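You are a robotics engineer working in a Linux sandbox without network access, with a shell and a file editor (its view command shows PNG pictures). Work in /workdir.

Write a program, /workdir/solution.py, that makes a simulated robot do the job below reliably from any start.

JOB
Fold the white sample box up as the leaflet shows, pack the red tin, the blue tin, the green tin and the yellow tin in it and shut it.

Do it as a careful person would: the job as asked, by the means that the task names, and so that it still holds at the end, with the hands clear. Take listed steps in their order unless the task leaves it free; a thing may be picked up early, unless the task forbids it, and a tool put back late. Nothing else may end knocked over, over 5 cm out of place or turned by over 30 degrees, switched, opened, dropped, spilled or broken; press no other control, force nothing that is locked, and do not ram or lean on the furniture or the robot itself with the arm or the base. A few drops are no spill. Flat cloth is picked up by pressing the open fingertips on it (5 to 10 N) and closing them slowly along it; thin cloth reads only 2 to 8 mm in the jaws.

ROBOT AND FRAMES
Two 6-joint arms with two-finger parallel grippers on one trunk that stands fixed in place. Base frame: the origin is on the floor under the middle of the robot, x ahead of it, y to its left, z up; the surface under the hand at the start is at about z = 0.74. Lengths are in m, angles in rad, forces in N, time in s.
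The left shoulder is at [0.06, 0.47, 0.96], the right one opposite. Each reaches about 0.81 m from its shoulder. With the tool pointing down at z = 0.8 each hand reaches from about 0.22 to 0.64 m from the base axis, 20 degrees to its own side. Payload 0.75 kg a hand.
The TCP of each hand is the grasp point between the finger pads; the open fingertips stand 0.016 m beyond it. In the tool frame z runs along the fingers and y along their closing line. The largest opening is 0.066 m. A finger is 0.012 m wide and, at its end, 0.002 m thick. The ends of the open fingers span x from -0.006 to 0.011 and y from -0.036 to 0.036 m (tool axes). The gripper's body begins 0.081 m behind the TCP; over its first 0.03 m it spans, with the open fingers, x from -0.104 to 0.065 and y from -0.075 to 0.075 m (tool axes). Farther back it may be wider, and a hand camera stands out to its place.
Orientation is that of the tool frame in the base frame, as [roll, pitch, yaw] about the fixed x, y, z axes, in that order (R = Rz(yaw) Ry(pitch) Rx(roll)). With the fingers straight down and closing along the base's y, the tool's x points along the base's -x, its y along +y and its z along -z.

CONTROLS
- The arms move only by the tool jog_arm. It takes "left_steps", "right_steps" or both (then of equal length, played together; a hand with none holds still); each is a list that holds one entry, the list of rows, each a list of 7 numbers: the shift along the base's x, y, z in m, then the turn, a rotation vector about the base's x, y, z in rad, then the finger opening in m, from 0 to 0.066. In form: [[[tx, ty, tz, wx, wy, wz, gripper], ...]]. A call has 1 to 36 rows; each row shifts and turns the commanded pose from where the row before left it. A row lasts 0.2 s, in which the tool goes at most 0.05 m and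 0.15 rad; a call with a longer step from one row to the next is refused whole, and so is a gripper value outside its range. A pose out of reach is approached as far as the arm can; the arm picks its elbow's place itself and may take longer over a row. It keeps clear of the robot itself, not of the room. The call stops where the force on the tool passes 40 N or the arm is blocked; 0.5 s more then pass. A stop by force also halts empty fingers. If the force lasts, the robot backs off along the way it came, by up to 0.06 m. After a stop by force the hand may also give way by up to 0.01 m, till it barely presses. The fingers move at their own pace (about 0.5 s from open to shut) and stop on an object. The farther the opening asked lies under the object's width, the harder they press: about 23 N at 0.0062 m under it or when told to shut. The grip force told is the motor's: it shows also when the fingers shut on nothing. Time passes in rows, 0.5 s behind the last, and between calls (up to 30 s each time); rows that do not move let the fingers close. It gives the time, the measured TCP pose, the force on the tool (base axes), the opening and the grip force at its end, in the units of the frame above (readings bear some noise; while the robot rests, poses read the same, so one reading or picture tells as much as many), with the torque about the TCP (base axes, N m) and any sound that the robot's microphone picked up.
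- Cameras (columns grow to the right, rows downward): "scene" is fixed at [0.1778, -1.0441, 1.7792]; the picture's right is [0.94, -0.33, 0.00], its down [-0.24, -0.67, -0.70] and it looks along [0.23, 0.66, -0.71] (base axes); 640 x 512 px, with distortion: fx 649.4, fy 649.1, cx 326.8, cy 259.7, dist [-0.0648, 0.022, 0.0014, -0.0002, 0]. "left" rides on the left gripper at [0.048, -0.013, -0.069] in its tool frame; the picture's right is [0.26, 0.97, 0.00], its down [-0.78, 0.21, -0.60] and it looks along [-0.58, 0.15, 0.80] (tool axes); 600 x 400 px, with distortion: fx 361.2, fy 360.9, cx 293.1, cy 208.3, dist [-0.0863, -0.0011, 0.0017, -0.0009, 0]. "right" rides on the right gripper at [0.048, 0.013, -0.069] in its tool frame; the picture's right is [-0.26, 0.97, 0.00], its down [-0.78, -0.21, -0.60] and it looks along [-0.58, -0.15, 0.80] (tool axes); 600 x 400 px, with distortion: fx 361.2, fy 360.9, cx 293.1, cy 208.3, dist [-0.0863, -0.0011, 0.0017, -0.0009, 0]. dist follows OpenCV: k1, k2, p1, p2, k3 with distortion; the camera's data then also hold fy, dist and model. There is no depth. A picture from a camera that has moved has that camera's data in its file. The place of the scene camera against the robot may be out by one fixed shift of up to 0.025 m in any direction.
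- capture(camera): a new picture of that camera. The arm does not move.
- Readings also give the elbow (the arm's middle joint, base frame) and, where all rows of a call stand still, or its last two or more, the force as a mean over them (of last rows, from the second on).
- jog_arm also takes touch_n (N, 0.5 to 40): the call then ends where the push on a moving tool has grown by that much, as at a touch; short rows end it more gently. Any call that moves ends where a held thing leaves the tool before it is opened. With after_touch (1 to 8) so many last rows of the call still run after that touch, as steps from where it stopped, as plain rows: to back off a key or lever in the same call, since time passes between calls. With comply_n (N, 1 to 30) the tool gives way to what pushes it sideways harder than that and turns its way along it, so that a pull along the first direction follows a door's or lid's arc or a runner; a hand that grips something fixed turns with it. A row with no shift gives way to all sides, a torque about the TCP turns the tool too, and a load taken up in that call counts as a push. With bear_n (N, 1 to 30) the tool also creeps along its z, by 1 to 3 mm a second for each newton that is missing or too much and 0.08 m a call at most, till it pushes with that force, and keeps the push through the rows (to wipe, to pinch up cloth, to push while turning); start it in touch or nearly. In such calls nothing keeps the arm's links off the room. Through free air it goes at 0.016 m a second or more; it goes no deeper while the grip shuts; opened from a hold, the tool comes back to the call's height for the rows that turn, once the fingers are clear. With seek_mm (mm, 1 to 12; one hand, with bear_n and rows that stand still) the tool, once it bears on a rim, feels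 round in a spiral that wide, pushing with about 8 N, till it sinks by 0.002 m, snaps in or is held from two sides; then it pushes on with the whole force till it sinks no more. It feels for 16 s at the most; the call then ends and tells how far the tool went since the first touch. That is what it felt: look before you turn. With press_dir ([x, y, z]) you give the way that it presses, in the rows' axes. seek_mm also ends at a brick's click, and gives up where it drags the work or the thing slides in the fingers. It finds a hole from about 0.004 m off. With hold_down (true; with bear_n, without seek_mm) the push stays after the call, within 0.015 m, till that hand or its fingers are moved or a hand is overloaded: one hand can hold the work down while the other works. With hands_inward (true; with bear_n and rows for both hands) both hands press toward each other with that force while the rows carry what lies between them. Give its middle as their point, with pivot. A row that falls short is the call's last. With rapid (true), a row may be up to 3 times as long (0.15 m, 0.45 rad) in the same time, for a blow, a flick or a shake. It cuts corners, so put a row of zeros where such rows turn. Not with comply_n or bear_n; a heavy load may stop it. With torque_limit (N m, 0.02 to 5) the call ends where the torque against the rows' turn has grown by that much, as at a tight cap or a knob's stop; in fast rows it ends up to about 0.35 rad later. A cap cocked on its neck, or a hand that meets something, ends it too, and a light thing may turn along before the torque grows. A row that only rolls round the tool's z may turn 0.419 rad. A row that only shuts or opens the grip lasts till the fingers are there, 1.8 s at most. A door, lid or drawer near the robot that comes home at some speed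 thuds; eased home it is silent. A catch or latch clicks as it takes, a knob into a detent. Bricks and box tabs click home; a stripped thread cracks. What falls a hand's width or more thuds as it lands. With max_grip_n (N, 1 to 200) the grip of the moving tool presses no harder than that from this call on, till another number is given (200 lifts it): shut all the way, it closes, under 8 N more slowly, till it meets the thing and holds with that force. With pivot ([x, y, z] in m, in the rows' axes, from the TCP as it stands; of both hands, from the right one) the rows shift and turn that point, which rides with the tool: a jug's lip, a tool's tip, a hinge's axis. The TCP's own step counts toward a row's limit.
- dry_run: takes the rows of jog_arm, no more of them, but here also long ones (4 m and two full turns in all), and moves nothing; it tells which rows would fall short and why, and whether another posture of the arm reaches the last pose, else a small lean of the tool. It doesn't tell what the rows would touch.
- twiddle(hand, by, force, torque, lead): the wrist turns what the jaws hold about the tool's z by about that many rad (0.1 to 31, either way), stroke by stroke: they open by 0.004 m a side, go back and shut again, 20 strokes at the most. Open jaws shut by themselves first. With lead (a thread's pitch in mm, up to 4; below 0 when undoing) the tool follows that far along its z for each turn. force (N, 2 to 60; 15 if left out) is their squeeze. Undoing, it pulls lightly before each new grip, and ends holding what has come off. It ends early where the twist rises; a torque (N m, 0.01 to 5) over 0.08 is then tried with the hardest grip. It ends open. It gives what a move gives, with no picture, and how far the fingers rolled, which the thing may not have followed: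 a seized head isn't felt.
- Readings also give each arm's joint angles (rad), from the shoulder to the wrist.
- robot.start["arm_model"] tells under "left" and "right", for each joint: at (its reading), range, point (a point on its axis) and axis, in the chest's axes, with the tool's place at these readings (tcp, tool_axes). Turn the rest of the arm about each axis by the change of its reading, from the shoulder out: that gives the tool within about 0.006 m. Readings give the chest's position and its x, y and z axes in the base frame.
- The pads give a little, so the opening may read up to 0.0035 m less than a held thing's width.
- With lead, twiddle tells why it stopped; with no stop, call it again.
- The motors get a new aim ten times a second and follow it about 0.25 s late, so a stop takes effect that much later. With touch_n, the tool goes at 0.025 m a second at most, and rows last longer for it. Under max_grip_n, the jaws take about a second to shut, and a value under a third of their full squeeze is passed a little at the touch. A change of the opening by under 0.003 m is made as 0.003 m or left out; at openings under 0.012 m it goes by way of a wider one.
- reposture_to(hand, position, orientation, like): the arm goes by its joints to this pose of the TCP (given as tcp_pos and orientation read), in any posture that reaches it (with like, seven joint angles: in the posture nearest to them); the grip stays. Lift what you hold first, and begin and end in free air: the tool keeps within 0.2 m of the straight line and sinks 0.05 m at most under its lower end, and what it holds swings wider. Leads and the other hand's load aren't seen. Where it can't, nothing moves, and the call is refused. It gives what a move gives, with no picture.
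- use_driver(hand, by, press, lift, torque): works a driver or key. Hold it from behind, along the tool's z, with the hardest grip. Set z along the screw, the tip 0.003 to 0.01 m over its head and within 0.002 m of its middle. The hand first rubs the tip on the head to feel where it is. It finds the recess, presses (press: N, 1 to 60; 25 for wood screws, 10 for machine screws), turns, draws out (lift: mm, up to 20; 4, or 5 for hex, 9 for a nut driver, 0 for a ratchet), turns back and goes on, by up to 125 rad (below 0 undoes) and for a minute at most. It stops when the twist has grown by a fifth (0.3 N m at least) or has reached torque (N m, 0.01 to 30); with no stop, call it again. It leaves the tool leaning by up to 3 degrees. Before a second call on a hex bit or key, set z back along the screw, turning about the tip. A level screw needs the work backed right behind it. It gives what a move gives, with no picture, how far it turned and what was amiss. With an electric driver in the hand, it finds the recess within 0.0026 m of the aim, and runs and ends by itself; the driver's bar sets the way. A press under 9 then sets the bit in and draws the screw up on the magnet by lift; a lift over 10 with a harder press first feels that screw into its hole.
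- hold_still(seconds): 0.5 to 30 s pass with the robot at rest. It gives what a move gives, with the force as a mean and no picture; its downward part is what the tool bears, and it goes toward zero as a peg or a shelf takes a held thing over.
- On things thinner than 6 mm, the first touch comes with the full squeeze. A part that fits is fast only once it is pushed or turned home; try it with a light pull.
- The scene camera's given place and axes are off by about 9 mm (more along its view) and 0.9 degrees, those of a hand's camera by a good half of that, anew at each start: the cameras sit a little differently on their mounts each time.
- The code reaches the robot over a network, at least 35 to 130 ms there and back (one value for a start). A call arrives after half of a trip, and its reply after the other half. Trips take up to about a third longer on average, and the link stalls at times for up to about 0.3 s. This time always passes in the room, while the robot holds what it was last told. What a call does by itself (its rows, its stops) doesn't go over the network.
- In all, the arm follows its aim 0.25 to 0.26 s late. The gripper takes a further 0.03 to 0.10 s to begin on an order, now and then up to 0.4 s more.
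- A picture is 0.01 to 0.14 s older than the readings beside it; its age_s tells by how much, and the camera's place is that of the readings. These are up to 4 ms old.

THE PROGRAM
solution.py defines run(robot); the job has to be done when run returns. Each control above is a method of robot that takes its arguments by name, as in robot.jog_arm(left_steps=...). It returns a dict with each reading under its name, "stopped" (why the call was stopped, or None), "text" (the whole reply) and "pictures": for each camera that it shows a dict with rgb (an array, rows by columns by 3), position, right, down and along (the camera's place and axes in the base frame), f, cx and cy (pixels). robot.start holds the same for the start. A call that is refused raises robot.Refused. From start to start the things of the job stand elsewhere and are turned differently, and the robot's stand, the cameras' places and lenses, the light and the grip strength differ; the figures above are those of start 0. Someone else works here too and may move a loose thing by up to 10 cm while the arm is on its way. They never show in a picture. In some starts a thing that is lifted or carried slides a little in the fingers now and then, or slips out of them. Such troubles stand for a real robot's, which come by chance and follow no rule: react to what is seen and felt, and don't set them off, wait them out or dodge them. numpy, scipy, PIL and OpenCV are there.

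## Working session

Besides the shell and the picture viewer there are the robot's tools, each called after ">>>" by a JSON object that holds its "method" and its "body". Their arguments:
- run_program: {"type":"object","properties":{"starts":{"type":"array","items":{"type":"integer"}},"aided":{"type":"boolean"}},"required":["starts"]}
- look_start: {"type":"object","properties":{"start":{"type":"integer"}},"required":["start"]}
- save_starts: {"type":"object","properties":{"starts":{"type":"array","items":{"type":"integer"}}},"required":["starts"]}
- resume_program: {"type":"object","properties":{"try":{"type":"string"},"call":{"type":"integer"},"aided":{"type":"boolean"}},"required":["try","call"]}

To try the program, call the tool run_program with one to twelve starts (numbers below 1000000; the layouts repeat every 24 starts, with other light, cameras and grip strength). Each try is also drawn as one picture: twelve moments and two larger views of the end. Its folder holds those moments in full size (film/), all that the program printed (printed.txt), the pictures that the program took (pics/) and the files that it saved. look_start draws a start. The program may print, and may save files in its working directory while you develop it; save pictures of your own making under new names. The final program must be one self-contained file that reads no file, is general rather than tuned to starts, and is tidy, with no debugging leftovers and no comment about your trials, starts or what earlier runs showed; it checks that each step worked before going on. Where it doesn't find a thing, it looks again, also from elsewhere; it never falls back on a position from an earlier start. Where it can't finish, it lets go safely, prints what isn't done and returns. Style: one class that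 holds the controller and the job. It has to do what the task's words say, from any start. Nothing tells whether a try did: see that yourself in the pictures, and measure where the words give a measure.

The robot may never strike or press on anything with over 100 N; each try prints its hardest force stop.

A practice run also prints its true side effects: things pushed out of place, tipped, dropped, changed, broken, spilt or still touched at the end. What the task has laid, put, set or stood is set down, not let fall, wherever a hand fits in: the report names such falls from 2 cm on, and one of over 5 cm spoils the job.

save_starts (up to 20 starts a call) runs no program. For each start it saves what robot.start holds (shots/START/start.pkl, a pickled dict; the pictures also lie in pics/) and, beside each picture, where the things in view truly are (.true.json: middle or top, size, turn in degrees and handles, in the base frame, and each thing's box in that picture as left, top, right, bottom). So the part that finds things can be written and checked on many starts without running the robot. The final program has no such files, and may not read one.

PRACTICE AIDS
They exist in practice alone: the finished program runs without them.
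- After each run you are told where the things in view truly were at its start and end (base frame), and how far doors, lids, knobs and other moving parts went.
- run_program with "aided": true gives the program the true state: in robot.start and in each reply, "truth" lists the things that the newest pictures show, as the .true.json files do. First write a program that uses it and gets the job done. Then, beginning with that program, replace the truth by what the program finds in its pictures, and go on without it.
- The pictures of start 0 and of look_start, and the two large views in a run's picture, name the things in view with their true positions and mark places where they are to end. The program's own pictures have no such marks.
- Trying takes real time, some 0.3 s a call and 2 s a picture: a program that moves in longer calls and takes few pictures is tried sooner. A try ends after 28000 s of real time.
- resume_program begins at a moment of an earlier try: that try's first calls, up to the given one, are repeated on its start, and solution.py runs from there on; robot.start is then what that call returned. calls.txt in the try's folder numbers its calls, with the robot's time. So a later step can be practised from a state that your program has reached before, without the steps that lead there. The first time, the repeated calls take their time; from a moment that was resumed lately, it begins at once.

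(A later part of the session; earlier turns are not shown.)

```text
truly, at the start (base frame, m): white sample box middle [0.365, -0.014, 0.741], turned -7.0 degrees; red tin middle [0.348, -0.279, 0.754], turned -93.0 degrees; white sample box inside top [0.365, -0.012, 0.743], turned -7.0 degrees; blue tin middle [0.425, -0.267, 0.754], turned -84.0 degrees; green tin middle [0.502, -0.255, 0.754], turned -75.0 degrees; yellow tin middle [0.579, -0.244, 0.754], turned -66.0 degrees; white sample box left side middle [0.254, 0.0, 0.741], turned to 0.0 degrees (shut 90.0, open 0.0); white sample box left front ear middle [0.242, -0.101, 0.741], turned to 0.0 degrees (shut 90.0, open 0.0); green cloth middle [0.46, -0.464, 0.758], its own corners [[0.438, -0.356, 0.741], [0.443, -0.473, 0.745], [0.451, -0.629, 0.741], [0.55, -0.396, 0.741]], 38% lying open; white sample box left back ear middle [0.267, 0.1, 0.741], turned to 0.0 degrees (shut 90.0, open 0.0); white sample box front wall middle [0.352, -0.114, 0.741], turned to -0.0 degrees (shut 90.0, open 0.0); white sample box back wall middle [0.377, 0.087, 0.741], turned to -0.0 degrees (shut 90.0, open 0.0); white sample box wall top middle [0.349, -0.137, 0.741], turned to -0.0 degrees (shut 90.0, open 0.0); white sample box inner wall middle [0.346, -0.159, 0.741], turned to -0.0 degrees (shut 90.0, open 0.0); white sample box right side middle [0.475, -0.027, 0.741], turned to 0.0 degrees (shut 90.0, open 0.0); white sample box left lid wing middle [0.289, 0.197, 0.741], turned to 0.0 degrees (shut 90.0, open 0.0)
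truly, at the end (base frame, m): white sample box inside top [0.396, -0.002, 0.743], turned 4.0 degrees; green cloth middle [0.46, -0.464, 0.758], its own corners [[0.438, -0.356, 0.741], [0.443, -0.473, 0.745], [0.451, -0.629, 0.741], [0.55, -0.396, 0.741]], 38% lying open; folded blue t-shirt middle [0.487, 0.473, 0.769], turned -89.0 degrees; folded blue t-shirt middle [0.492, 0.477, 0.749], turned -91.0 degrees; tin carrier middle [0.463, -0.261, 0.743], turned -81.0 degrees; white sample box wall top middle [0.402, -0.082, 0.781], turned to 79.9 degrees (shut 90.0, open 0.0); white sample box front wall middle [0.403, -0.085, 0.761], turned to 89.3 degrees (shut 90.0, open 0.0); white sample box back wall middle [0.39, 0.079, 0.761], turned to 86.8 degrees (shut 90.0, open 0.0); white sample box inner wall middle [0.402, -0.078, 0.763], turned to 98.9 degrees (shut 90.0, open 0.0); white sample box lid flap middle [0.402, -0.074, 0.764], turned to 85.7 degrees (shut 90.0, open 0.0)
truly, parts that move: white sample box left side turns from 90 (shut) to 0 (open) degrees: 0 at the start, 0 to 153 on the way, 90 at the end; white sample box left front ear turns from 90 (shut) to 0 (open) degrees: 0 at the start, -50.6 to 142 on the way, 89.5 at the end; white sample box left back ear turns from 90 (shut) to 0 (open) degrees: 0 at the start, -50.6 to 142 on the way, 89.3 at the end; white sample box front wall turns from 90 (shut) to 0 (open) degrees: -0 at the start, -0 to 90.4 on the way, 89.3 at the end; white sample box back wall turns from 90 (shut) to 0 (open) degrees: -0 at the start, -0 to 90.7 on the way, 86.8 at the end; white sample box wall top turns from 90 (shut) to 0 (open) degrees: -0 at the start, -0 to 97.4 on the way, 79.9 at the end; white sample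 box inner wall turns from 90 (shut) to 0 (open) degrees: -0 at the start, -0 to 101.8 on the way, 98.9 at the end; white sample box right side turns from 90 (shut) to 0 (open) degrees: 0 at the start, 0 to 143.6 on the way, 90 at the end
The box is folded, packed and shut.

start 85: the program ran to its end; ended at 1742 s after 462 calls; force stops 0; side effects: none; picture: runs/071_start85/film.png
truly, at the start (base frame, m): white sample box middle [0.487, -0.006, 0.741], turned -3.0 degrees; red tin middle [0.633, -0.276, 0.754], turned 69.0 degrees; white sample box inside top [0.487, -0.004, 0.743], turned -3.0 degrees; blue tin middle [0.556, -0.265, 0.754], turned 78.0 degrees; green tin middle [0.479, -0.253, 0.754], turned 87.0 degrees; yellow tin middle [0.401, -0.241, 0.754], turned 96.0 degrees; white sample box left side middle [0.376, 0.0, 0.741], turned to 0.0 degrees (shut 90.0, open 0.0); white sample box left back ear middle [0.381, 0.1, 0.741], turned to 0.0 degrees (shut 90.0, open 0.0); tin carrier middle [0.517, -0.259, 0.743], turned 81.0 degrees; white sample box back wall middle [0.492, 0.096, 0.741], turned to -0.0 degrees (shut 90.0, open 0.0); white sample box left front ear middle [0.371, -0.102, 0.741], turned to -0.0 degrees (shut 90.0, open 0.0); white sample box left lid wing middle [0.395, 0.199, 0.741], turned to 0.0 degrees (shut 90.0, open 0.0); white sample box inner wall middle [0.48, -0.152, 0.741], turned to -0.0 degrees (shut 90.0, open 0.0); white sample box wall top middle [0.481, -0.13, 0.741], turned to -0.0 degrees (shut 90.0, open 0.0); white sample box lid middle [0.497, 0.191, 0.741], turned to -0.0 degrees (shut 90.0, open 0.0); white sample box front wall middle [0.482, -0.107, 0.741], turned to -0.0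 degrees (shut 90.0, open 0.0)
truly, at the end (base frame, m): white sample box inside top [0.386, 0.0, 0.743], turned -1.0 degrees; tin carrier middle [0.517, -0.259, 0.743], turned 81.0 degrees; green cloth middle [0.56, -0.464, 0.758], its own corners [[0.538, -0.356, 0.741], [0.543, -0.473, 0.745], [0.551, -0.629, 0.741], [0.65, -0.395, 0.741]], 38% lying open; folded blue t-shirt middle [0.586, 0.473, 0.769], turned -89.0 degrees; folded blue t-shirt middle [0.592, 0.477, 0.749], turned -91.0 degrees; white sample box wall top middle [0.385, -0.08, 0.781], turned to 80.5 degrees (shut 90.0, open 0.0); white sample box front wall middle [0.385, -0.083, 0.761], turned to 89.3 degrees (shut 90.0, open 0.0); white sample box back wall middle [0.387, 0.081, 0.761], turned to 87.0 degrees (shut 90.0, open 0.0); white sample box inner wall middle [0.386, -0.076, 0.762], turned to 98.4 degrees (shut 90.0, open 0.0); white sample box lid flap middle [0.386, -0.072, 0.759], turned to 84.1 degrees (shut 90.0, open 0.0)
truly, parts that move: white sample box left side turns from 90 (shut) to 0 (open) degrees: 0 at the start, 0 to 151.4 on the way, 90 at the end; white sample box left back ear turns from 90 (shut) to 0 (open) degrees: 0 at the start, -44.8 to 141.5 on the way, 89.3 at the end; white sample box back wall turns from 90 (shut) to 0 (open) degrees: -0 at the start, -0 to 90.6 on the way, 87 at the end; white sample box left front ear turns from 90 (shut) to 0 (open) degrees: -0 at the start, -44.9 to 140.9 on the way, 89.5 at the end; white sample box left lid wing turns from 90 (shut) to 0 (open) degrees: 0 at the start, 0 to 172 on the way, 98.9 at the end; white sample box inner wall turns from 90 (shut) to 0 (open) degrees: -0 at the start, -0 to 109.6 on the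 way, 98.4 at the end; white sample box wall top turns from 90 (shut) to 0 (open) degrees: -0 at the start, -0 to 97.9 on the way, 80.5 at the end; white sample box lid turns from 90 (shut) to 0 (open) degrees: -0 at the start, -0 to 95.3 on the way, 95.3 at the end
The box is folded, packed and shut.

start 86: the program ran to its end; ended at 1687 s after 458 calls; force stops 0; side effects: none; picture: runs/071_start86/film.png
truly, at the start (base frame, m): white sample box middle [0.395, 0.016, 0.741], turned 19.0 degrees; red tin middle [0.36, -0.218, 0.754], turned -108.0 degrees; white sample box inside top [0.394, 0.018, 0.743], turned 19.0 degrees; blue tin middle [0.438, -0.226, 0.754], turned -99.0 degrees; green tin middle [0.515, -0.235, 0.754], turned -90.0 degrees; yellow tin middle [0.593, -0.243, 0.754], turned -81.0 degrees; white sample box back wall middle [0.362, 0.112, 0.741], turned to -0.0 degrees (shut 90.0, open 0.0); white sample box left back ear middle [0.257, 0.076, 0.741], turned to 0.0 degrees (shut 90.0, open 0.0); white sample box left side middle [0.289, -0.02, 0.741], turned to 0.0 degrees (shut 90.0, open 0.0); green cloth middle [0.46, -0.414, 0.758], its own corners [[0.438, -0.306, 0.741], [0.443, -0.423, 0.745], [0.451, -0.579, 0.741], [0.55, -0.346, 0.741]], 38% lying open; white sample box lid middle [0.331, 0.203, 0.741], turned to -0.0 degrees (shut 90.0, open 0.0); white sample box right back ear middle [0.467, 0.147, 0.741], turned to 0.0 degrees (shut 90.0, open 0.0); white sample box left lid wing middle [0.234, 0.173, 0.741], turned to 0.0 degrees (shut 90.0, open 0.0); white sample box right side middle [0.5, 0.052, 0.741], turned to 0.0 degrees (shut 90.0, open 0.0); white sample box front wall middle [0.427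, -0.08, 0.741], turned to -0.0 degrees (shut 90.0, open 0.0); tin carrier middle [0.477, -0.23, 0.743], turned -96.0 degrees
truly, at the end (base frame, m): white sample box inside top [0.39, 0.004, 0.743], turned 0.0 degrees; green cloth middle [0.46, -0.414, 0.758], its own corners [[0.438, -0.306, 0.741], [0.443, -0.423, 0.745], [0.451, -0.579, 0.741], [0.55, -0.346, 0.741]], 38% lying open; folded blue t-shirt middle [0.487, 0.523, 0.769], turned -89.0 degrees; folded blue t-shirt middle [0.492, 0.527, 0.749], turned -91.0 degrees; tin carrier middle [0.477, -0.23, 0.743], turned -96.0 degrees; white sample box wall top middle [0.389, -0.077, 0.781], turned to 80.8 degrees (shut 90.0, open 0.0); white sample box back wall middle [0.39, 0.085, 0.761], turned to 86.9 degrees (shut 90.0, open 0.0); white sample box front wall middle [0.389, -0.08, 0.761], turned to 89.3 degrees (shut 90.0, open 0.0); white sample box inner wall middle [0.389, -0.073, 0.762], turned to 98.0 degrees (shut 90.0, open 0.0); white sample box lid flap middle [0.389, -0.068, 0.76], turned to 84.3 degrees (shut 90.0, open 0.0)
truly, parts that move: white sample box back wall turns from 90 (shut) to 0 (open) degrees: -0 at the start, -0 to 90.7 on the way, 86.9 at the end; white sample box left back ear turns from 90 (shut) to 0 (open) degrees: 0 at the start, -42.9 to 142.2 on the way, 89.3 at the end; white sample box left side turns from 90 (shut) to 0 (open) degrees: 0 at the start, 0 to 150.8 on the way, 90.1 at the end; white sample box lid turns from 90 (shut) to 0 (open) degrees: -0 at the start, -0 to 95.2 on the way, 95.1 at the end; white sample box right back ear turns from 90 (shut) to 0 (open) degrees: 0 at the start, -37.5 to 141.3 on the way, 89.3 at the end; white sample box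 left lid wing turns from 90 (shut) to 0 (open) degrees: 0 at the start, 0 to 172 on the way, 90.6 at the end; white sample box right side turns from 90 (shut) to 0 (open) degrees: 0 at the start, 0 to 142 on the way, 90 at the end; white sample box front wall turns from 90 (shut) to 0 (open) degrees: -0 at the start, -0 to 90.1 on the way, 89.3 at the end
The box is folded, packed and shut.

start 87: the program ran to its end; ended at 1648 s after 479 calls; force stops 1, the hardest at 40 N; side effects: none; picture: runs/071_start87/film.png
truly, at the start (base frame, m): white sample box middle [0.465, -0.024, 0.743], turned -5.0 degrees; red tin middle [0.307, -0.259, 0.754], turned -97.0 degrees; white sample box inside top [0.465, -0.023, 0.744], turned -5.0 degrees; blue tin middle [0.385, -0.252, 0.754], turned -88.0 degrees; green tin middle [0.462, -0.245, 0.754], turned -79.0 degrees; yellow tin middle [0.54, -0.238, 0.754], turned -70.0 degrees; white sample box left side middle [0.354, -0.015, 0.742], turned to 0.0 degrees (shut 90.0, open 0.0); green cloth middle [0.46, -0.464, 0.758], its own corners [[0.438, -0.356, 0.741], [0.443, -0.473, 0.745], [0.451, -0.629, 0.741], [0.55, -0.395, 0.741]], 38% lying open; white sample box left back ear middle [0.363, 0.085, 0.742], turned to -0.0 degrees (shut 90.0, open 0.0); white sample box back wall middle [0.474, 0.077, 0.743], turned to -0.1 degrees (shut 90.0, open 0.0); white sample box left front ear middle [0.346, -0.117, 0.742], turned to 0.1 degrees (shut 90.0, open 0.0); tin carrier middle [0.424, -0.248, 0.743], turned -85.0 degrees; white sample box left lid wing middle [0.381, 0.183, 0.742], turned to 0.0 degrees (shut 90.0, open 0.0); white sample box front wall middle [0.457, -0.125, 0.742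], turned to -0.0 degrees (shut 90.0, open 0.0); white sample box lid middle [0.482, 0.172, 0.742], turned to -0.1 degrees (shut 90.0, open 0.0); white sample box wall top middle [0.455, -0.148, 0.742], turned to -0.0 degrees (shut 90.0, open 0.0)
truly, at the end (base frame, m): white sample box inside top [0.397, 0.0, 0.743], turned -1.0 degrees; folded blue t-shirt middle [0.486, 0.473, 0.769], turned -89.0 degrees; green cloth middle [0.46, -0.464, 0.758], its own corners [[0.438, -0.356, 0.741], [0.443, -0.473, 0.745], [0.451, -0.629, 0.741], [0.55, -0.395, 0.741]], 38% lying open; folded blue t-shirt middle [0.492, 0.477, 0.749], turned -91.0 degrees; tin carrier middle [0.424, -0.248, 0.743], turned -85.0 degrees; white sample box wall top middle [0.395, -0.081, 0.781], turned to 80.5 degrees (shut 90.0, open 0.0); white sample box back wall middle [0.399, 0.081, 0.761], turned to 87.0 degrees (shut 90.0, open 0.0); white sample box front wall middle [0.395, -0.084, 0.761], turned to 89.3 degrees (shut 90.0, open 0.0); white sample box inner wall middle [0.395, -0.077, 0.762], turned to 98.3 degrees (shut 90.0, open 0.0); white sample box lid flap middle [0.395, -0.072, 0.759], turned to 84.2 degrees (shut 90.0, open 0.0)
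truly, parts that move: white sample box left side turns from 90 (shut) to 0 (open) degrees: 0 at the start, 0 to 151.2 on the way, 90.2 at the end; white sample box left back ear turns from 90 (shut) to 0 (open) degrees: -0 at the start, -44 to 141.9 on the way, 89.3 at the end; white sample box back wall turns from 90 (shut) to 0 (open) degrees: -0.1 at the start, -0.6 to 90.7 on the way, 87 at the end; white sample box left front ear turns from 90 (shut) to 0 (open) degrees: 0.1 at the start, -44 to 140.7 on the way, 89.5 at the end; white sample box left lid wing turns from 90 (shut) to 0 (open) degrees: 0 at the start, 0 to 172 on the way, 99 at the end; white sample box front wall turns from 90 (shut) to 0 (open) degrees: -0 at the start, -0.3 to 90.4 on the way, 89.3 at the end; white sample box lid turns from 90 (shut) to 0 (open) degrees: -0.1 at the start, -0.1 to 95.3 on the way, 95.3 at the end; white sample box wall top turns from 90 (shut) to 0 (open) degrees: -0 at the start, -0 to 97.4 on the way, 80.5 at the end
The box is folded, packed and shut.

start 88: the program ran to its end; ended at 1724 s after 468 calls; force stops 0; side effects: none; picture: runs/071_start88/film.png
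truly, at the start (base frame, m): white sample box middle [0.406, 0.062, 0.742], turned -46.0 degrees; red tin middle [0.301, -0.256, 0.754], turned -100.0 degrees; white sample box inside top [0.407, 0.063, 0.744], turned -46.0 degrees; blue tin middle [0.379, -0.253, 0.754], turned -91.0 degrees; green tin middle [0.457, -0.25, 0.754], turned -82.0 degrees; yellow tin middle [0.535, -0.247, 0.754], turned -73.0 degrees; white sample box front wall middle [0.333, -0.009, 0.742], turned to -0.0 degrees (shut 90.0, open 0.0); white sample box left side middle [0.328, 0.141, 0.742], turned to 0.0 degrees (shut 90.0, open 0.0); green cloth middle [0.46, -0.464, 0.758], its own corners [[0.438, -0.356, 0.741], [0.443, -0.473, 0.745], [0.451, -0.629, 0.741], [0.55, -0.396, 0.741]], 38% lying open; white sample box wall top middle [0.317, -0.025, 0.742], turned to 0.0 degrees (shut 90.0, open 0.0); white sample box left front ear middle [0.255, 0.069, 0.742], turned to 0.1 degrees (shut 90.0, open 0.0); white sample box inner wall middle [0.301, -0.041, 0.742], turned to 0.0 degrees (shut 90.0, open 0.0); white sample box back wall middle [0.478, 0.133, 0.742], turned to 0.1 degrees (shut 90.0, open 0.0); tin carrier middle [0.418, -0.252, 0.743], turned -88.0 degrees; white sample box right side middle [0.483, -0.018, 0.743], turned to -0.0 degrees (shut 90.0, open 0.0); white sample box left back ear middle [0.4, 0.211, 0.742], turned to -0.0 degrees (shut 90.0, open 0.0)
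truly, at the end (base frame, m): white sample box inside top [0.399, -0.008, 0.743], turned 1.0 degrees; green cloth middle [0.46, -0.464, 0.758], its own corners [[0.438, -0.356, 0.741], [0.443, -0.473, 0.745], [0.451, -0.629, 0.741], [0.55, -0.396, 0.741]], 38% lying open; folded blue t-shirt middle [0.487, 0.473, 0.769], turned -89.0 degrees; tin carrier middle [0.418, -0.252, 0.743], turned -88.0 degrees; folded blue t-shirt middle [0.492, 0.477, 0.749], turned -91.0 degrees; white sample box wall top middle [0.401, -0.088, 0.781], turned to 79.5 degrees (shut 90.0, open 0.0); white sample box front wall middle [0.401, -0.091, 0.761], turned to 89.4 degrees (shut 90.0, open 0.0); white sample box inner wall middle [0.401, -0.084, 0.763], turned to 99.3 degrees (shut 90.0, open 0.0); white sample box lid flap middle [0.401, -0.08, 0.759], turned to 84.2 degrees (shut 90.0, open 0.0); white sample box back wall middle [0.397, 0.073, 0.761], turned to 87.0 degrees (shut 90.0, open 0.0); leaflet middle [0.713, -0.393, 0.873], turned -89.0 degrees
truly, parts that move: white sample box front wall turns from 90 (shut) to 0 (open) degrees: -0 at the start, -0 to 90.4 on the way, 89.4 at the end; white sample box left side turns from 90 (shut) to 0 (open) degrees: 0 at the start, 0 to 150.7 on the way, 90.2 at the end; white sample box wall top turns from 90 (shut) to 0 (open) degrees: 0 at the start, -0.1 to 98 on the way, 79.5 at the end; white sample box left front ear turns from 90 (shut) to 0 (open) degrees: 0.1 at the start, -42.1 to 141.4 on the way, 89.5 at the end; white sample box inner wall turns from 90 (shut) to 0 (open) degrees: 0 at the start, 0 to 109.2 on the way, 99.3 at the end; white sample box back wall turns from 90 (shut) to 0 (open) degrees: 0.1 at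 the start, -0 to 90.6 on the way, 87 at the end; white sample box right side turns from 90 (shut) to 0 (open) degrees: -0 at the start, -0 to 144.3 on the way, 90.2 at the end; white sample box left back ear turns from 90 (shut) to 0 (open) degrees: -0 at the start, -42 to 141.5 on the way, 89.3 at the end
The box is folded, packed and shut.

start 90: the program ran to its end; ended at 1595 s after 453 calls; force stops 0; side effects: none; picture: runs/071_start90/film.png
truly, at the start (base frame, m): white sample box middle [0.467, 0.011, 0.741], turned 6.0 degrees; red tin middle [0.596, -0.253, 0.754], turned 88.0 degrees; white sample box inside top [0.467, 0.013, 0.743], turned 6.0 degrees; blue tin middle [0.519, -0.267, 0.754], turned 97.0 degrees; green tin middle [0.442, -0.28, 0.754], turned 106.0 degrees; yellow tin middle [0.365, -0.294, 0.754], turned 115.0 degrees; white sample box left side middle [0.357, -0.001, 0.741], turned to 0.0 degrees (shut 90.0, open 0.0); white sample box left back ear middle [0.346, 0.098, 0.741], turned to 0.0 degrees (shut 90.0, open 0.0); tin carrier middle [0.481, -0.273, 0.743], turned 100.0 degrees; white sample box back wall middle [0.456, 0.112, 0.741], turned to -0.0 degrees (shut 90.0, open 0.0); white sample box left front ear middle [0.369, -0.103, 0.741], turned to -0.0 degrees (shut 90.0, open 0.0); white sample box left lid wing middle [0.344, 0.198, 0.741], turned to 0.0 degrees (shut 90.0, open 0.0); green cloth middle [0.51, -0.464, 0.758], its own corners [[0.488, -0.356, 0.741], [0.493, -0.473, 0.745], [0.501, -0.629, 0.741], [0.6, -0.395, 0.741]], 38% lying open; white sample box front wall middle [0.479, -0.09, 0.741], turned to -0.0 degrees (shut 90.0, open 0.0); white sample box lid middle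 [0.446, 0.207, 0.741], turned to -0.0 degrees (shut 90.0, open 0.0); white sample box wall top middle [0.481, -0.113, 0.741], turned to -0.0 degrees (shut 90.0, open 0.0)
truly, at the end (base frame, m): white sample box inside top [0.398, -0.003, 0.743], turned 2.0 degrees; green cloth middle [0.51, -0.464, 0.758], its own corners [[0.488, -0.356, 0.741], [0.493, -0.473, 0.745], [0.501, -0.629, 0.741], [0.6, -0.395, 0.741]], 38% lying open; folded blue t-shirt middle [0.536, 0.473, 0.769], turned -89.0 degrees; tin carrier middle [0.481, -0.273, 0.743], turned 100.0 degrees; folded blue t-shirt middle [0.542, 0.477, 0.749], turned -91.0 degrees; white sample box wall top middle [0.401, -0.083, 0.781], turned to 80.3 degrees (shut 90.0, open 0.0); white sample box back wall middle [0.394, 0.078, 0.761], turned to 87.0 degrees (shut 90.0, open 0.0); white sample box front wall middle [0.401, -0.086, 0.761], turned to 89.3 degrees (shut 90.0, open 0.0); white sample box inner wall middle [0.401, -0.079, 0.763], turned to 98.5 degrees (shut 90.0, open 0.0); white sample box lid flap middle [0.401, -0.074, 0.76], turned to 84.3 degrees (shut 90.0, open 0.0)
truly, parts that move: white sample box left side turns from 90 (shut) to 0 (open) degrees: 0 at the start, 0 to 150.5 on the way, 90 at the end; white sample box left back ear turns from 90 (shut) to 0 (open) degrees: 0 at the start, -42 to 141.3 on the way, 89.3 at the end; white sample box back wall turns from 90 (shut) to 0 (open) degrees: -0 at the start, -0 to 90.6 on the way, 87 at the end; white sample box left front ear turns from 90 (shut) to 0 (open) degrees: -0 at the start, -42 to 140.9 on the way, 89.5 at the end; white sample box left lid wing turns from 90 (shut) to 0 (open) degrees: 0 at the start, 0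 to 169.6 on the way, 96.4 at the end; white sample box front wall turns from 90 (shut) to 0 (open) degrees: -0 at the start, -0 to 90.5 on the way, 89.3 at the end; white sample box lid turns from 90 (shut) to 0 (open) degrees: -0 at the start, -0 to 95.1 on the way, 95.1 at the end; white sample box wall top turns from 90 (shut) to 0 (open) degrees: -0 at the start, -0 to 97.3 on the way, 80.3 at the end
The box is folded, packed and shut.

start 91: the program ran to its end; ended at 2029 s after 618 calls; force stops 8, the hardest at 46 N; side effects: none; picture: runs/071_start91/film.png
truly, at the start (base frame, m): white sample box middle [0.467, 0.016, 0.741], turned -5.0 degrees; red tin middle [0.403, -0.217, 0.754], turned -105.0 degrees; white sample box inside top [0.467, 0.017, 0.743], turned -5.0 degrees; blue tin middle [0.481, -0.221, 0.754], turned -96.0 degrees; green tin middle [0.558, -0.225, 0.754], turned -87.0 degrees; yellow tin middle [0.636, -0.229, 0.754], turned -78.0 degrees; green cloth middle [0.51, -0.414, 0.758], its own corners [[0.488, -0.306, 0.741], [0.493, -0.423, 0.745], [0.501, -0.579, 0.741], [0.6, -0.346, 0.741]], 38% lying open; tin carrier middle [0.52, -0.223, 0.743], turned -93.0 degrees; white sample box inner wall middle [0.455, -0.13, 0.741], turned to 0.0 degrees (shut 90.0, open 0.0); white sample box left side middle [0.357, 0.025, 0.741], turned to 0.0 degrees (shut 90.0, open 0.0); white sample box wall top middle [0.457, -0.108, 0.741], turned to -0.0 degrees (shut 90.0, open 0.0); white sample box left back ear middle [0.365, 0.125, 0.741], turned to 0.0 degrees (shut 90.0, open 0.0); white sample box left front ear middle [0.348, -0.077, 0.741], turned to 0.0 degrees (shut 90.0, open 0.0); white sample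 box front wall middle [0.459, -0.085, 0.741], turned to -0.0 degrees (shut 90.0, open 0.0); white sample box right front ear middle [0.569, -0.096, 0.741], turned to 0.0 degrees (shut 90.0, open 0.0); white sample box back wall middle [0.476, 0.117, 0.741], turned to -0.0 degrees (shut 90.0, open 0.0)
truly, at the end (base frame, m): white sample box middle [0.394, 0.037, 0.741], turned 0.0 degrees; red tin middle [0.403, -0.217, 0.754], turned -105.0 degrees; white sample box inside top [0.394, 0.039, 0.743], turned 0.0 degrees; blue tin middle [0.481, -0.221, 0.754], turned -96.0 degrees; green tin middle [0.558, -0.225, 0.754], turned -87.0 degrees; yellow tin middle [0.636, -0.229, 0.754], turned -78.0 degrees; white sample box lid flap middle [0.395, 0.326, 0.742], turned to 0.1 degrees (shut 90.0, open 0.0); white sample box left lid wing middle [0.293, 0.237, 0.742], turned to 0.0 degrees (shut 90.0, open 0.0); white sample box lid middle [0.395, 0.234, 0.741], turned to -0.0 degrees (shut 90.0, open 0.0); green cloth middle [0.51, -0.414, 0.758], its own corners [[0.488, -0.306, 0.741], [0.493, -0.423, 0.745], [0.501, -0.579, 0.741], [0.6, -0.346, 0.741]], 38% lying open; white sample box right lid wing middle [0.496, 0.236, 0.742], turned to 0.0 degrees (shut 90.0, open 0.0); folded blue t-shirt middle [0.537, 0.522, 0.769], turned -89.0 degrees; white sample box left back ear middle [0.326, 0.118, 0.76], turned to 84.4 degrees (shut 90.0, open 0.0); folded blue t-shirt middle [0.542, 0.527, 0.749], turned -91.0 degrees; white sample box back wall middle [0.394, 0.138, 0.741], turned to 0.0 degrees (shut 90.0, open 0.0); tin carrier middle [0.52, -0.223, 0.743], turned -93.0 degrees
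truly, parts that move: white sample box inner wall turns from 90 (shut) to 0 (open) degrees: 0 at the start, 0 to 142 on the way, 51.4 at the end; white sample box left side turns from 90 (shut) to 0 (open) degrees: 0 at the start, 0 to 150.1 on the way, 92.3 at the end; white sample box wall top turns from 90 (shut) to 0 (open) degrees: -0 at the start, -9.7 to 28.1 on the way, -0.1 at the end; white sample box left back ear turns from 90 (shut) to 0 (open) degrees: 0 at the start, -41.3 to 142.1 on the way, 84.4 at the end; white sample box left front ear turns from 90 (shut) to 0 (open) degrees: 0 at the start, -40 to 140.7 on the way, 88.3 at the end; white sample box front wall turns from 90 (shut) to 0 (open) degrees: -0 at the start, -0 to 90.7 on the way, 52 at the end; white sample box right front ear turns from 90 (shut) to 0 (open) degrees: 0 at the start, -34 to 147.7 on the way, 88.2 at the end; white sample box back wall turns from 90 (shut) to 0 (open) degrees: -0 at the start, -0 to 2.7 on the way, 0 at the end
The box is not packed and shut: the front wall is not locked.

start 94: the program ran to its end; ended at 1795 s after 524 calls; force stops 1, the hardest at 40 N; side effects: none; picture: runs/071_start94/film.png
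truly, at the start (base frame, m): white sample box middle [0.439, 0.02, 0.745], turned -29.0 degrees; red tin middle [0.296, -0.242, 0.754], turned -108.0 degrees; white sample box inside top [0.44, 0.021, 0.746], turned -29.0 degrees; blue tin middle [0.373, -0.25, 0.754], turned -99.0 degrees; green tin middle [0.451, -0.259, 0.754], turned -90.0 degrees; yellow tin middle [0.528, -0.267, 0.754], turned -81.0 degrees; tin carrier middle [0.412, -0.255, 0.743], turned -96.0 degrees; green cloth middle [0.46, -0.464, 0.758], its own corners [[0.438, -0.356, 0.741], [0.443, -0.473, 0.745], [0.451, -0.629, 0.741], [0.55, -0.396, 0.741]], 38% lying open; white sample box right front ear middle [0.487, -0.123, 0.746], turned to -0.0 degrees (shut 90.0, open 0.0); white sample box left front ear middle [0.292, -0.017, 0.742], turned to 0.4 degrees (shut 90.0, open 0.0); white sample box left side middle [0.341, 0.073, 0.743], turned to 0.1 degrees (shut 90.0, open 0.0); white sample box inner wall middle [0.368, -0.109, 0.743], turned to 0.0 degrees (shut 90.0, open 0.0); white sample box wall top middle [0.379, -0.089, 0.743], turned to 0.0 degrees (shut 90.0, open 0.0); white sample box front wall middle [0.39, -0.069, 0.744], turned to 0.1 degrees (shut 90.0, open 0.0); white sample box left back ear middle [0.39, 0.161, 0.744], turned to -0.0 degrees (shut 90.0, open 0.0); white sample box back wall middle [0.488, 0.108, 0.745], turned to -1.2 degrees (shut 90.0, open 0.0)
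truly, at the end (base frame, m): white sample box inside top [0.388, 0.002, 0.743], turned 0.0 degrees; folded blue t-shirt middle [0.487, 0.473, 0.769], turned -89.0 degrees; green cloth middle [0.46, -0.464, 0.758], its own corners [[0.438, -0.356, 0.741], [0.443, -0.473, 0.745], [0.451, -0.629, 0.741], [0.55, -0.396, 0.741]], 38% lying open; tin carrier middle [0.412, -0.254, 0.743], turned -96.0 degrees; folded blue t-shirt middle [0.492, 0.477, 0.749], turned -91.0 degrees; white sample box wall top middle [0.388, -0.078, 0.781], turned to 79.8 degrees (shut 90.0, open 0.0); white sample box back wall middle [0.388, 0.083, 0.761], turned to 86.8 degrees (shut 90.0, open 0.0); white sample box front wall middle [0.388, -0.081, 0.761], turned to 89.3 degrees (shut 90.0, open 0.0); white sample box inner wall middle [0.388, -0.074, 0.763], turned to 99.0 degrees (shut 90.0, open 0.0); white sample box lid flap middle [0.388, -0.07, 0.763], turned to 85.4 degrees (shut 90.0, open 0.0)
truly, parts that move: white sample box right front ear turns from 90 (shut) to 0 (open) degrees: -0 at the start, -34.9 to 147.1 on the way, 89.5 at the end; white sample box left front ear turns from 90 (shut) to 0 (open) degrees: 0.4 at the start, -40.2 to 140 on the way, 89.5 at the end; white sample box left side turns from 90 (shut) to 0 (open) degrees: 0.1 at the start, 0.1 to 148.6 on the way, 90.3 at the end; white sample box inner wall turns from 90 (shut) to 0 (open) degrees: 0 at the start, 0 to 104.2 on the way, 99 at the end; white sample box wall top turns from 90 (shut) to 0 (open) degrees: 0 at the start, -6.1 to 95.7 on the way, 79.8 at the end; white sample box front wall turns from 90 (shut) to 0 (open) degrees: 0.1 at the start, 0 to 90.7 on the way, 89.3 at the end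; white sample box left back ear turns from 90 (shut) to 0 (open) degrees: -0 at the start, -40.2 to 141.7 on the way, 89.3 at the end; white sample box back wall turns from 90 (shut) to 0 (open) degrees: -1.2 at the start, -1.4 to 90.7 on the way, 86.8 at the end
The box is folded, packed and shut.

start 95: the program ran to its end; ended at 1520 s after 439 calls; force stops 0; side effects: none; picture: runs/071_start95/film.png
truly, at the start (base frame, m): white sample box middle [0.377, -0.001, 0.741], turned -21.0 degrees; red tin middle [0.568, -0.239, 0.754], turned 84.0 degrees; white sample box inside top [0.377, 0.001, 0.743], turned -21.0 degrees; blue tin middle [0.491, -0.248, 0.754], turned 93.0 degrees; green tin middle [0.413, -0.257, 0.754], turned 102.0 degrees; yellow tin middle [0.336, -0.265, 0.754], turned 111.0 degrees; green cloth middle [0.46, -0.464, 0.758], its own corners [[0.438, -0.356, 0.741], [0.443, -0.473, 0.745], [0.451, -0.629, 0.741], [0.55, -0.395, 0.741]], 38% lying open; tin carrier middle [0.452, -0.252, 0.743], turned 96.0 degrees; white sample box back wall middle [0.413, 0.093, 0.741], turned to -0.0 degrees (shut 90.0, open 0.0); white sample box left side middle [0.273, 0.04, 0.741], turned to 0.0 degrees (shut 90.0, open 0.0); white sample box left back ear middle [0.31, 0.133, 0.741], turned to 0.0 degrees (shut 90.0, open 0.0); white sample box front wall middle [0.34, -0.095, 0.741], turned to -0.0 degrees (shut 90.0, open 0.0); white sample box left front ear middle [0.236, -0.056, 0.741], turned to 0.0 degrees (shut 90.0, open 0.0); white sample box right side middle [0.48, -0.041, 0.741], turned to 0.0 degrees (shut 90.0, open 0.0); white sample box wall top middle [0.331, -0.117, 0.741], turned to -0.0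 degrees (shut 90.0, open 0.0); white sample box right back ear middle [0.516, 0.052, 0.741], turned to 0.0 degrees (shut 90.0, open 0.0)
truly, at the end (base frame, m): white sample box inside top [0.402, -0.003, 0.743], turned -2.0 degrees; folded blue t-shirt middle [0.486, 0.473, 0.769], turned -89.0 degrees; green cloth middle [0.46, -0.464, 0.758], its own corners [[0.438, -0.356, 0.741], [0.443, -0.473, 0.745], [0.451, -0.629, 0.741], [0.55, -0.395, 0.741]], 38% lying open; folded blue t-shirt middle [0.492, 0.477, 0.749], turned -91.0 degrees; tin carrier middle [0.452, -0.252, 0.743], turned 96.0 degrees; white sample box wall top middle [0.399, -0.083, 0.781], turned to 80.7 degrees (shut 90.0, open 0.0); white sample box front wall middle [0.399, -0.086, 0.761], turned to 89.3 degrees (shut 90.0, open 0.0); white sample box inner wall middle [0.399, -0.079, 0.762], turned to 98.1 degrees (shut 90.0, open 0.0); white sample box back wall middle [0.405, 0.078, 0.761], turned to 86.9 degrees (shut 90.0, open 0.0); white sample box lid flap middle [0.399, -0.075, 0.762], turned to 84.9 degrees (shut 90.0, open 0.0)
truly, parts that move: white sample box back wall turns from 90 (shut) to 0 (open) degrees: -0 at the start, -0 to 90.6 on the way, 86.9 at the end; white sample box left side turns from 90 (shut) to 0 (open) degrees: 0 at the start, 0 to 149.8 on the way, 90 at the end; white sample box left back ear turns from 90 (shut) to 0 (open) degrees: 0 at the start, -40.7 to 141.7 on the way, 89.3 at the end; white sample box front wall turns from 90 (shut) to 0 (open) degrees: -0 at the start, -0 to 90.3 on the way, 89.3 at the end; white sample box left front ear turns from 90 (shut) to 0 (open) degrees: 0 at the start, -40.7 to 140.8 on the way, 89.5 at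 the end; white sample box right side turns from 90 (shut) to 0 (open) degrees: 0 at the start, 0 to 144.8 on the way, 90 at the end; white sample box wall top turns from 90 (shut) to 0 (open) degrees: -0 at the start, -0 to 98 on the way, 80.7 at the end; white sample box right back ear turns from 90 (shut) to 0 (open) degrees: 0 at the start, -36.9 to 141.8 on the way, 89.3 at the end
The box is folded, packed and shut.
```

```bash
cd /workdir; ls runs | tail -20
```

```text
063_start52
064_start52
065_start52
066_start52
067_start52
068_start52
069_start52
070_start52
071_start72
071_start79
071_start82
071_start84
071_start85
071_start86
071_start87
071_start88
071_start90
071_start91
071_start94
071_start95
```

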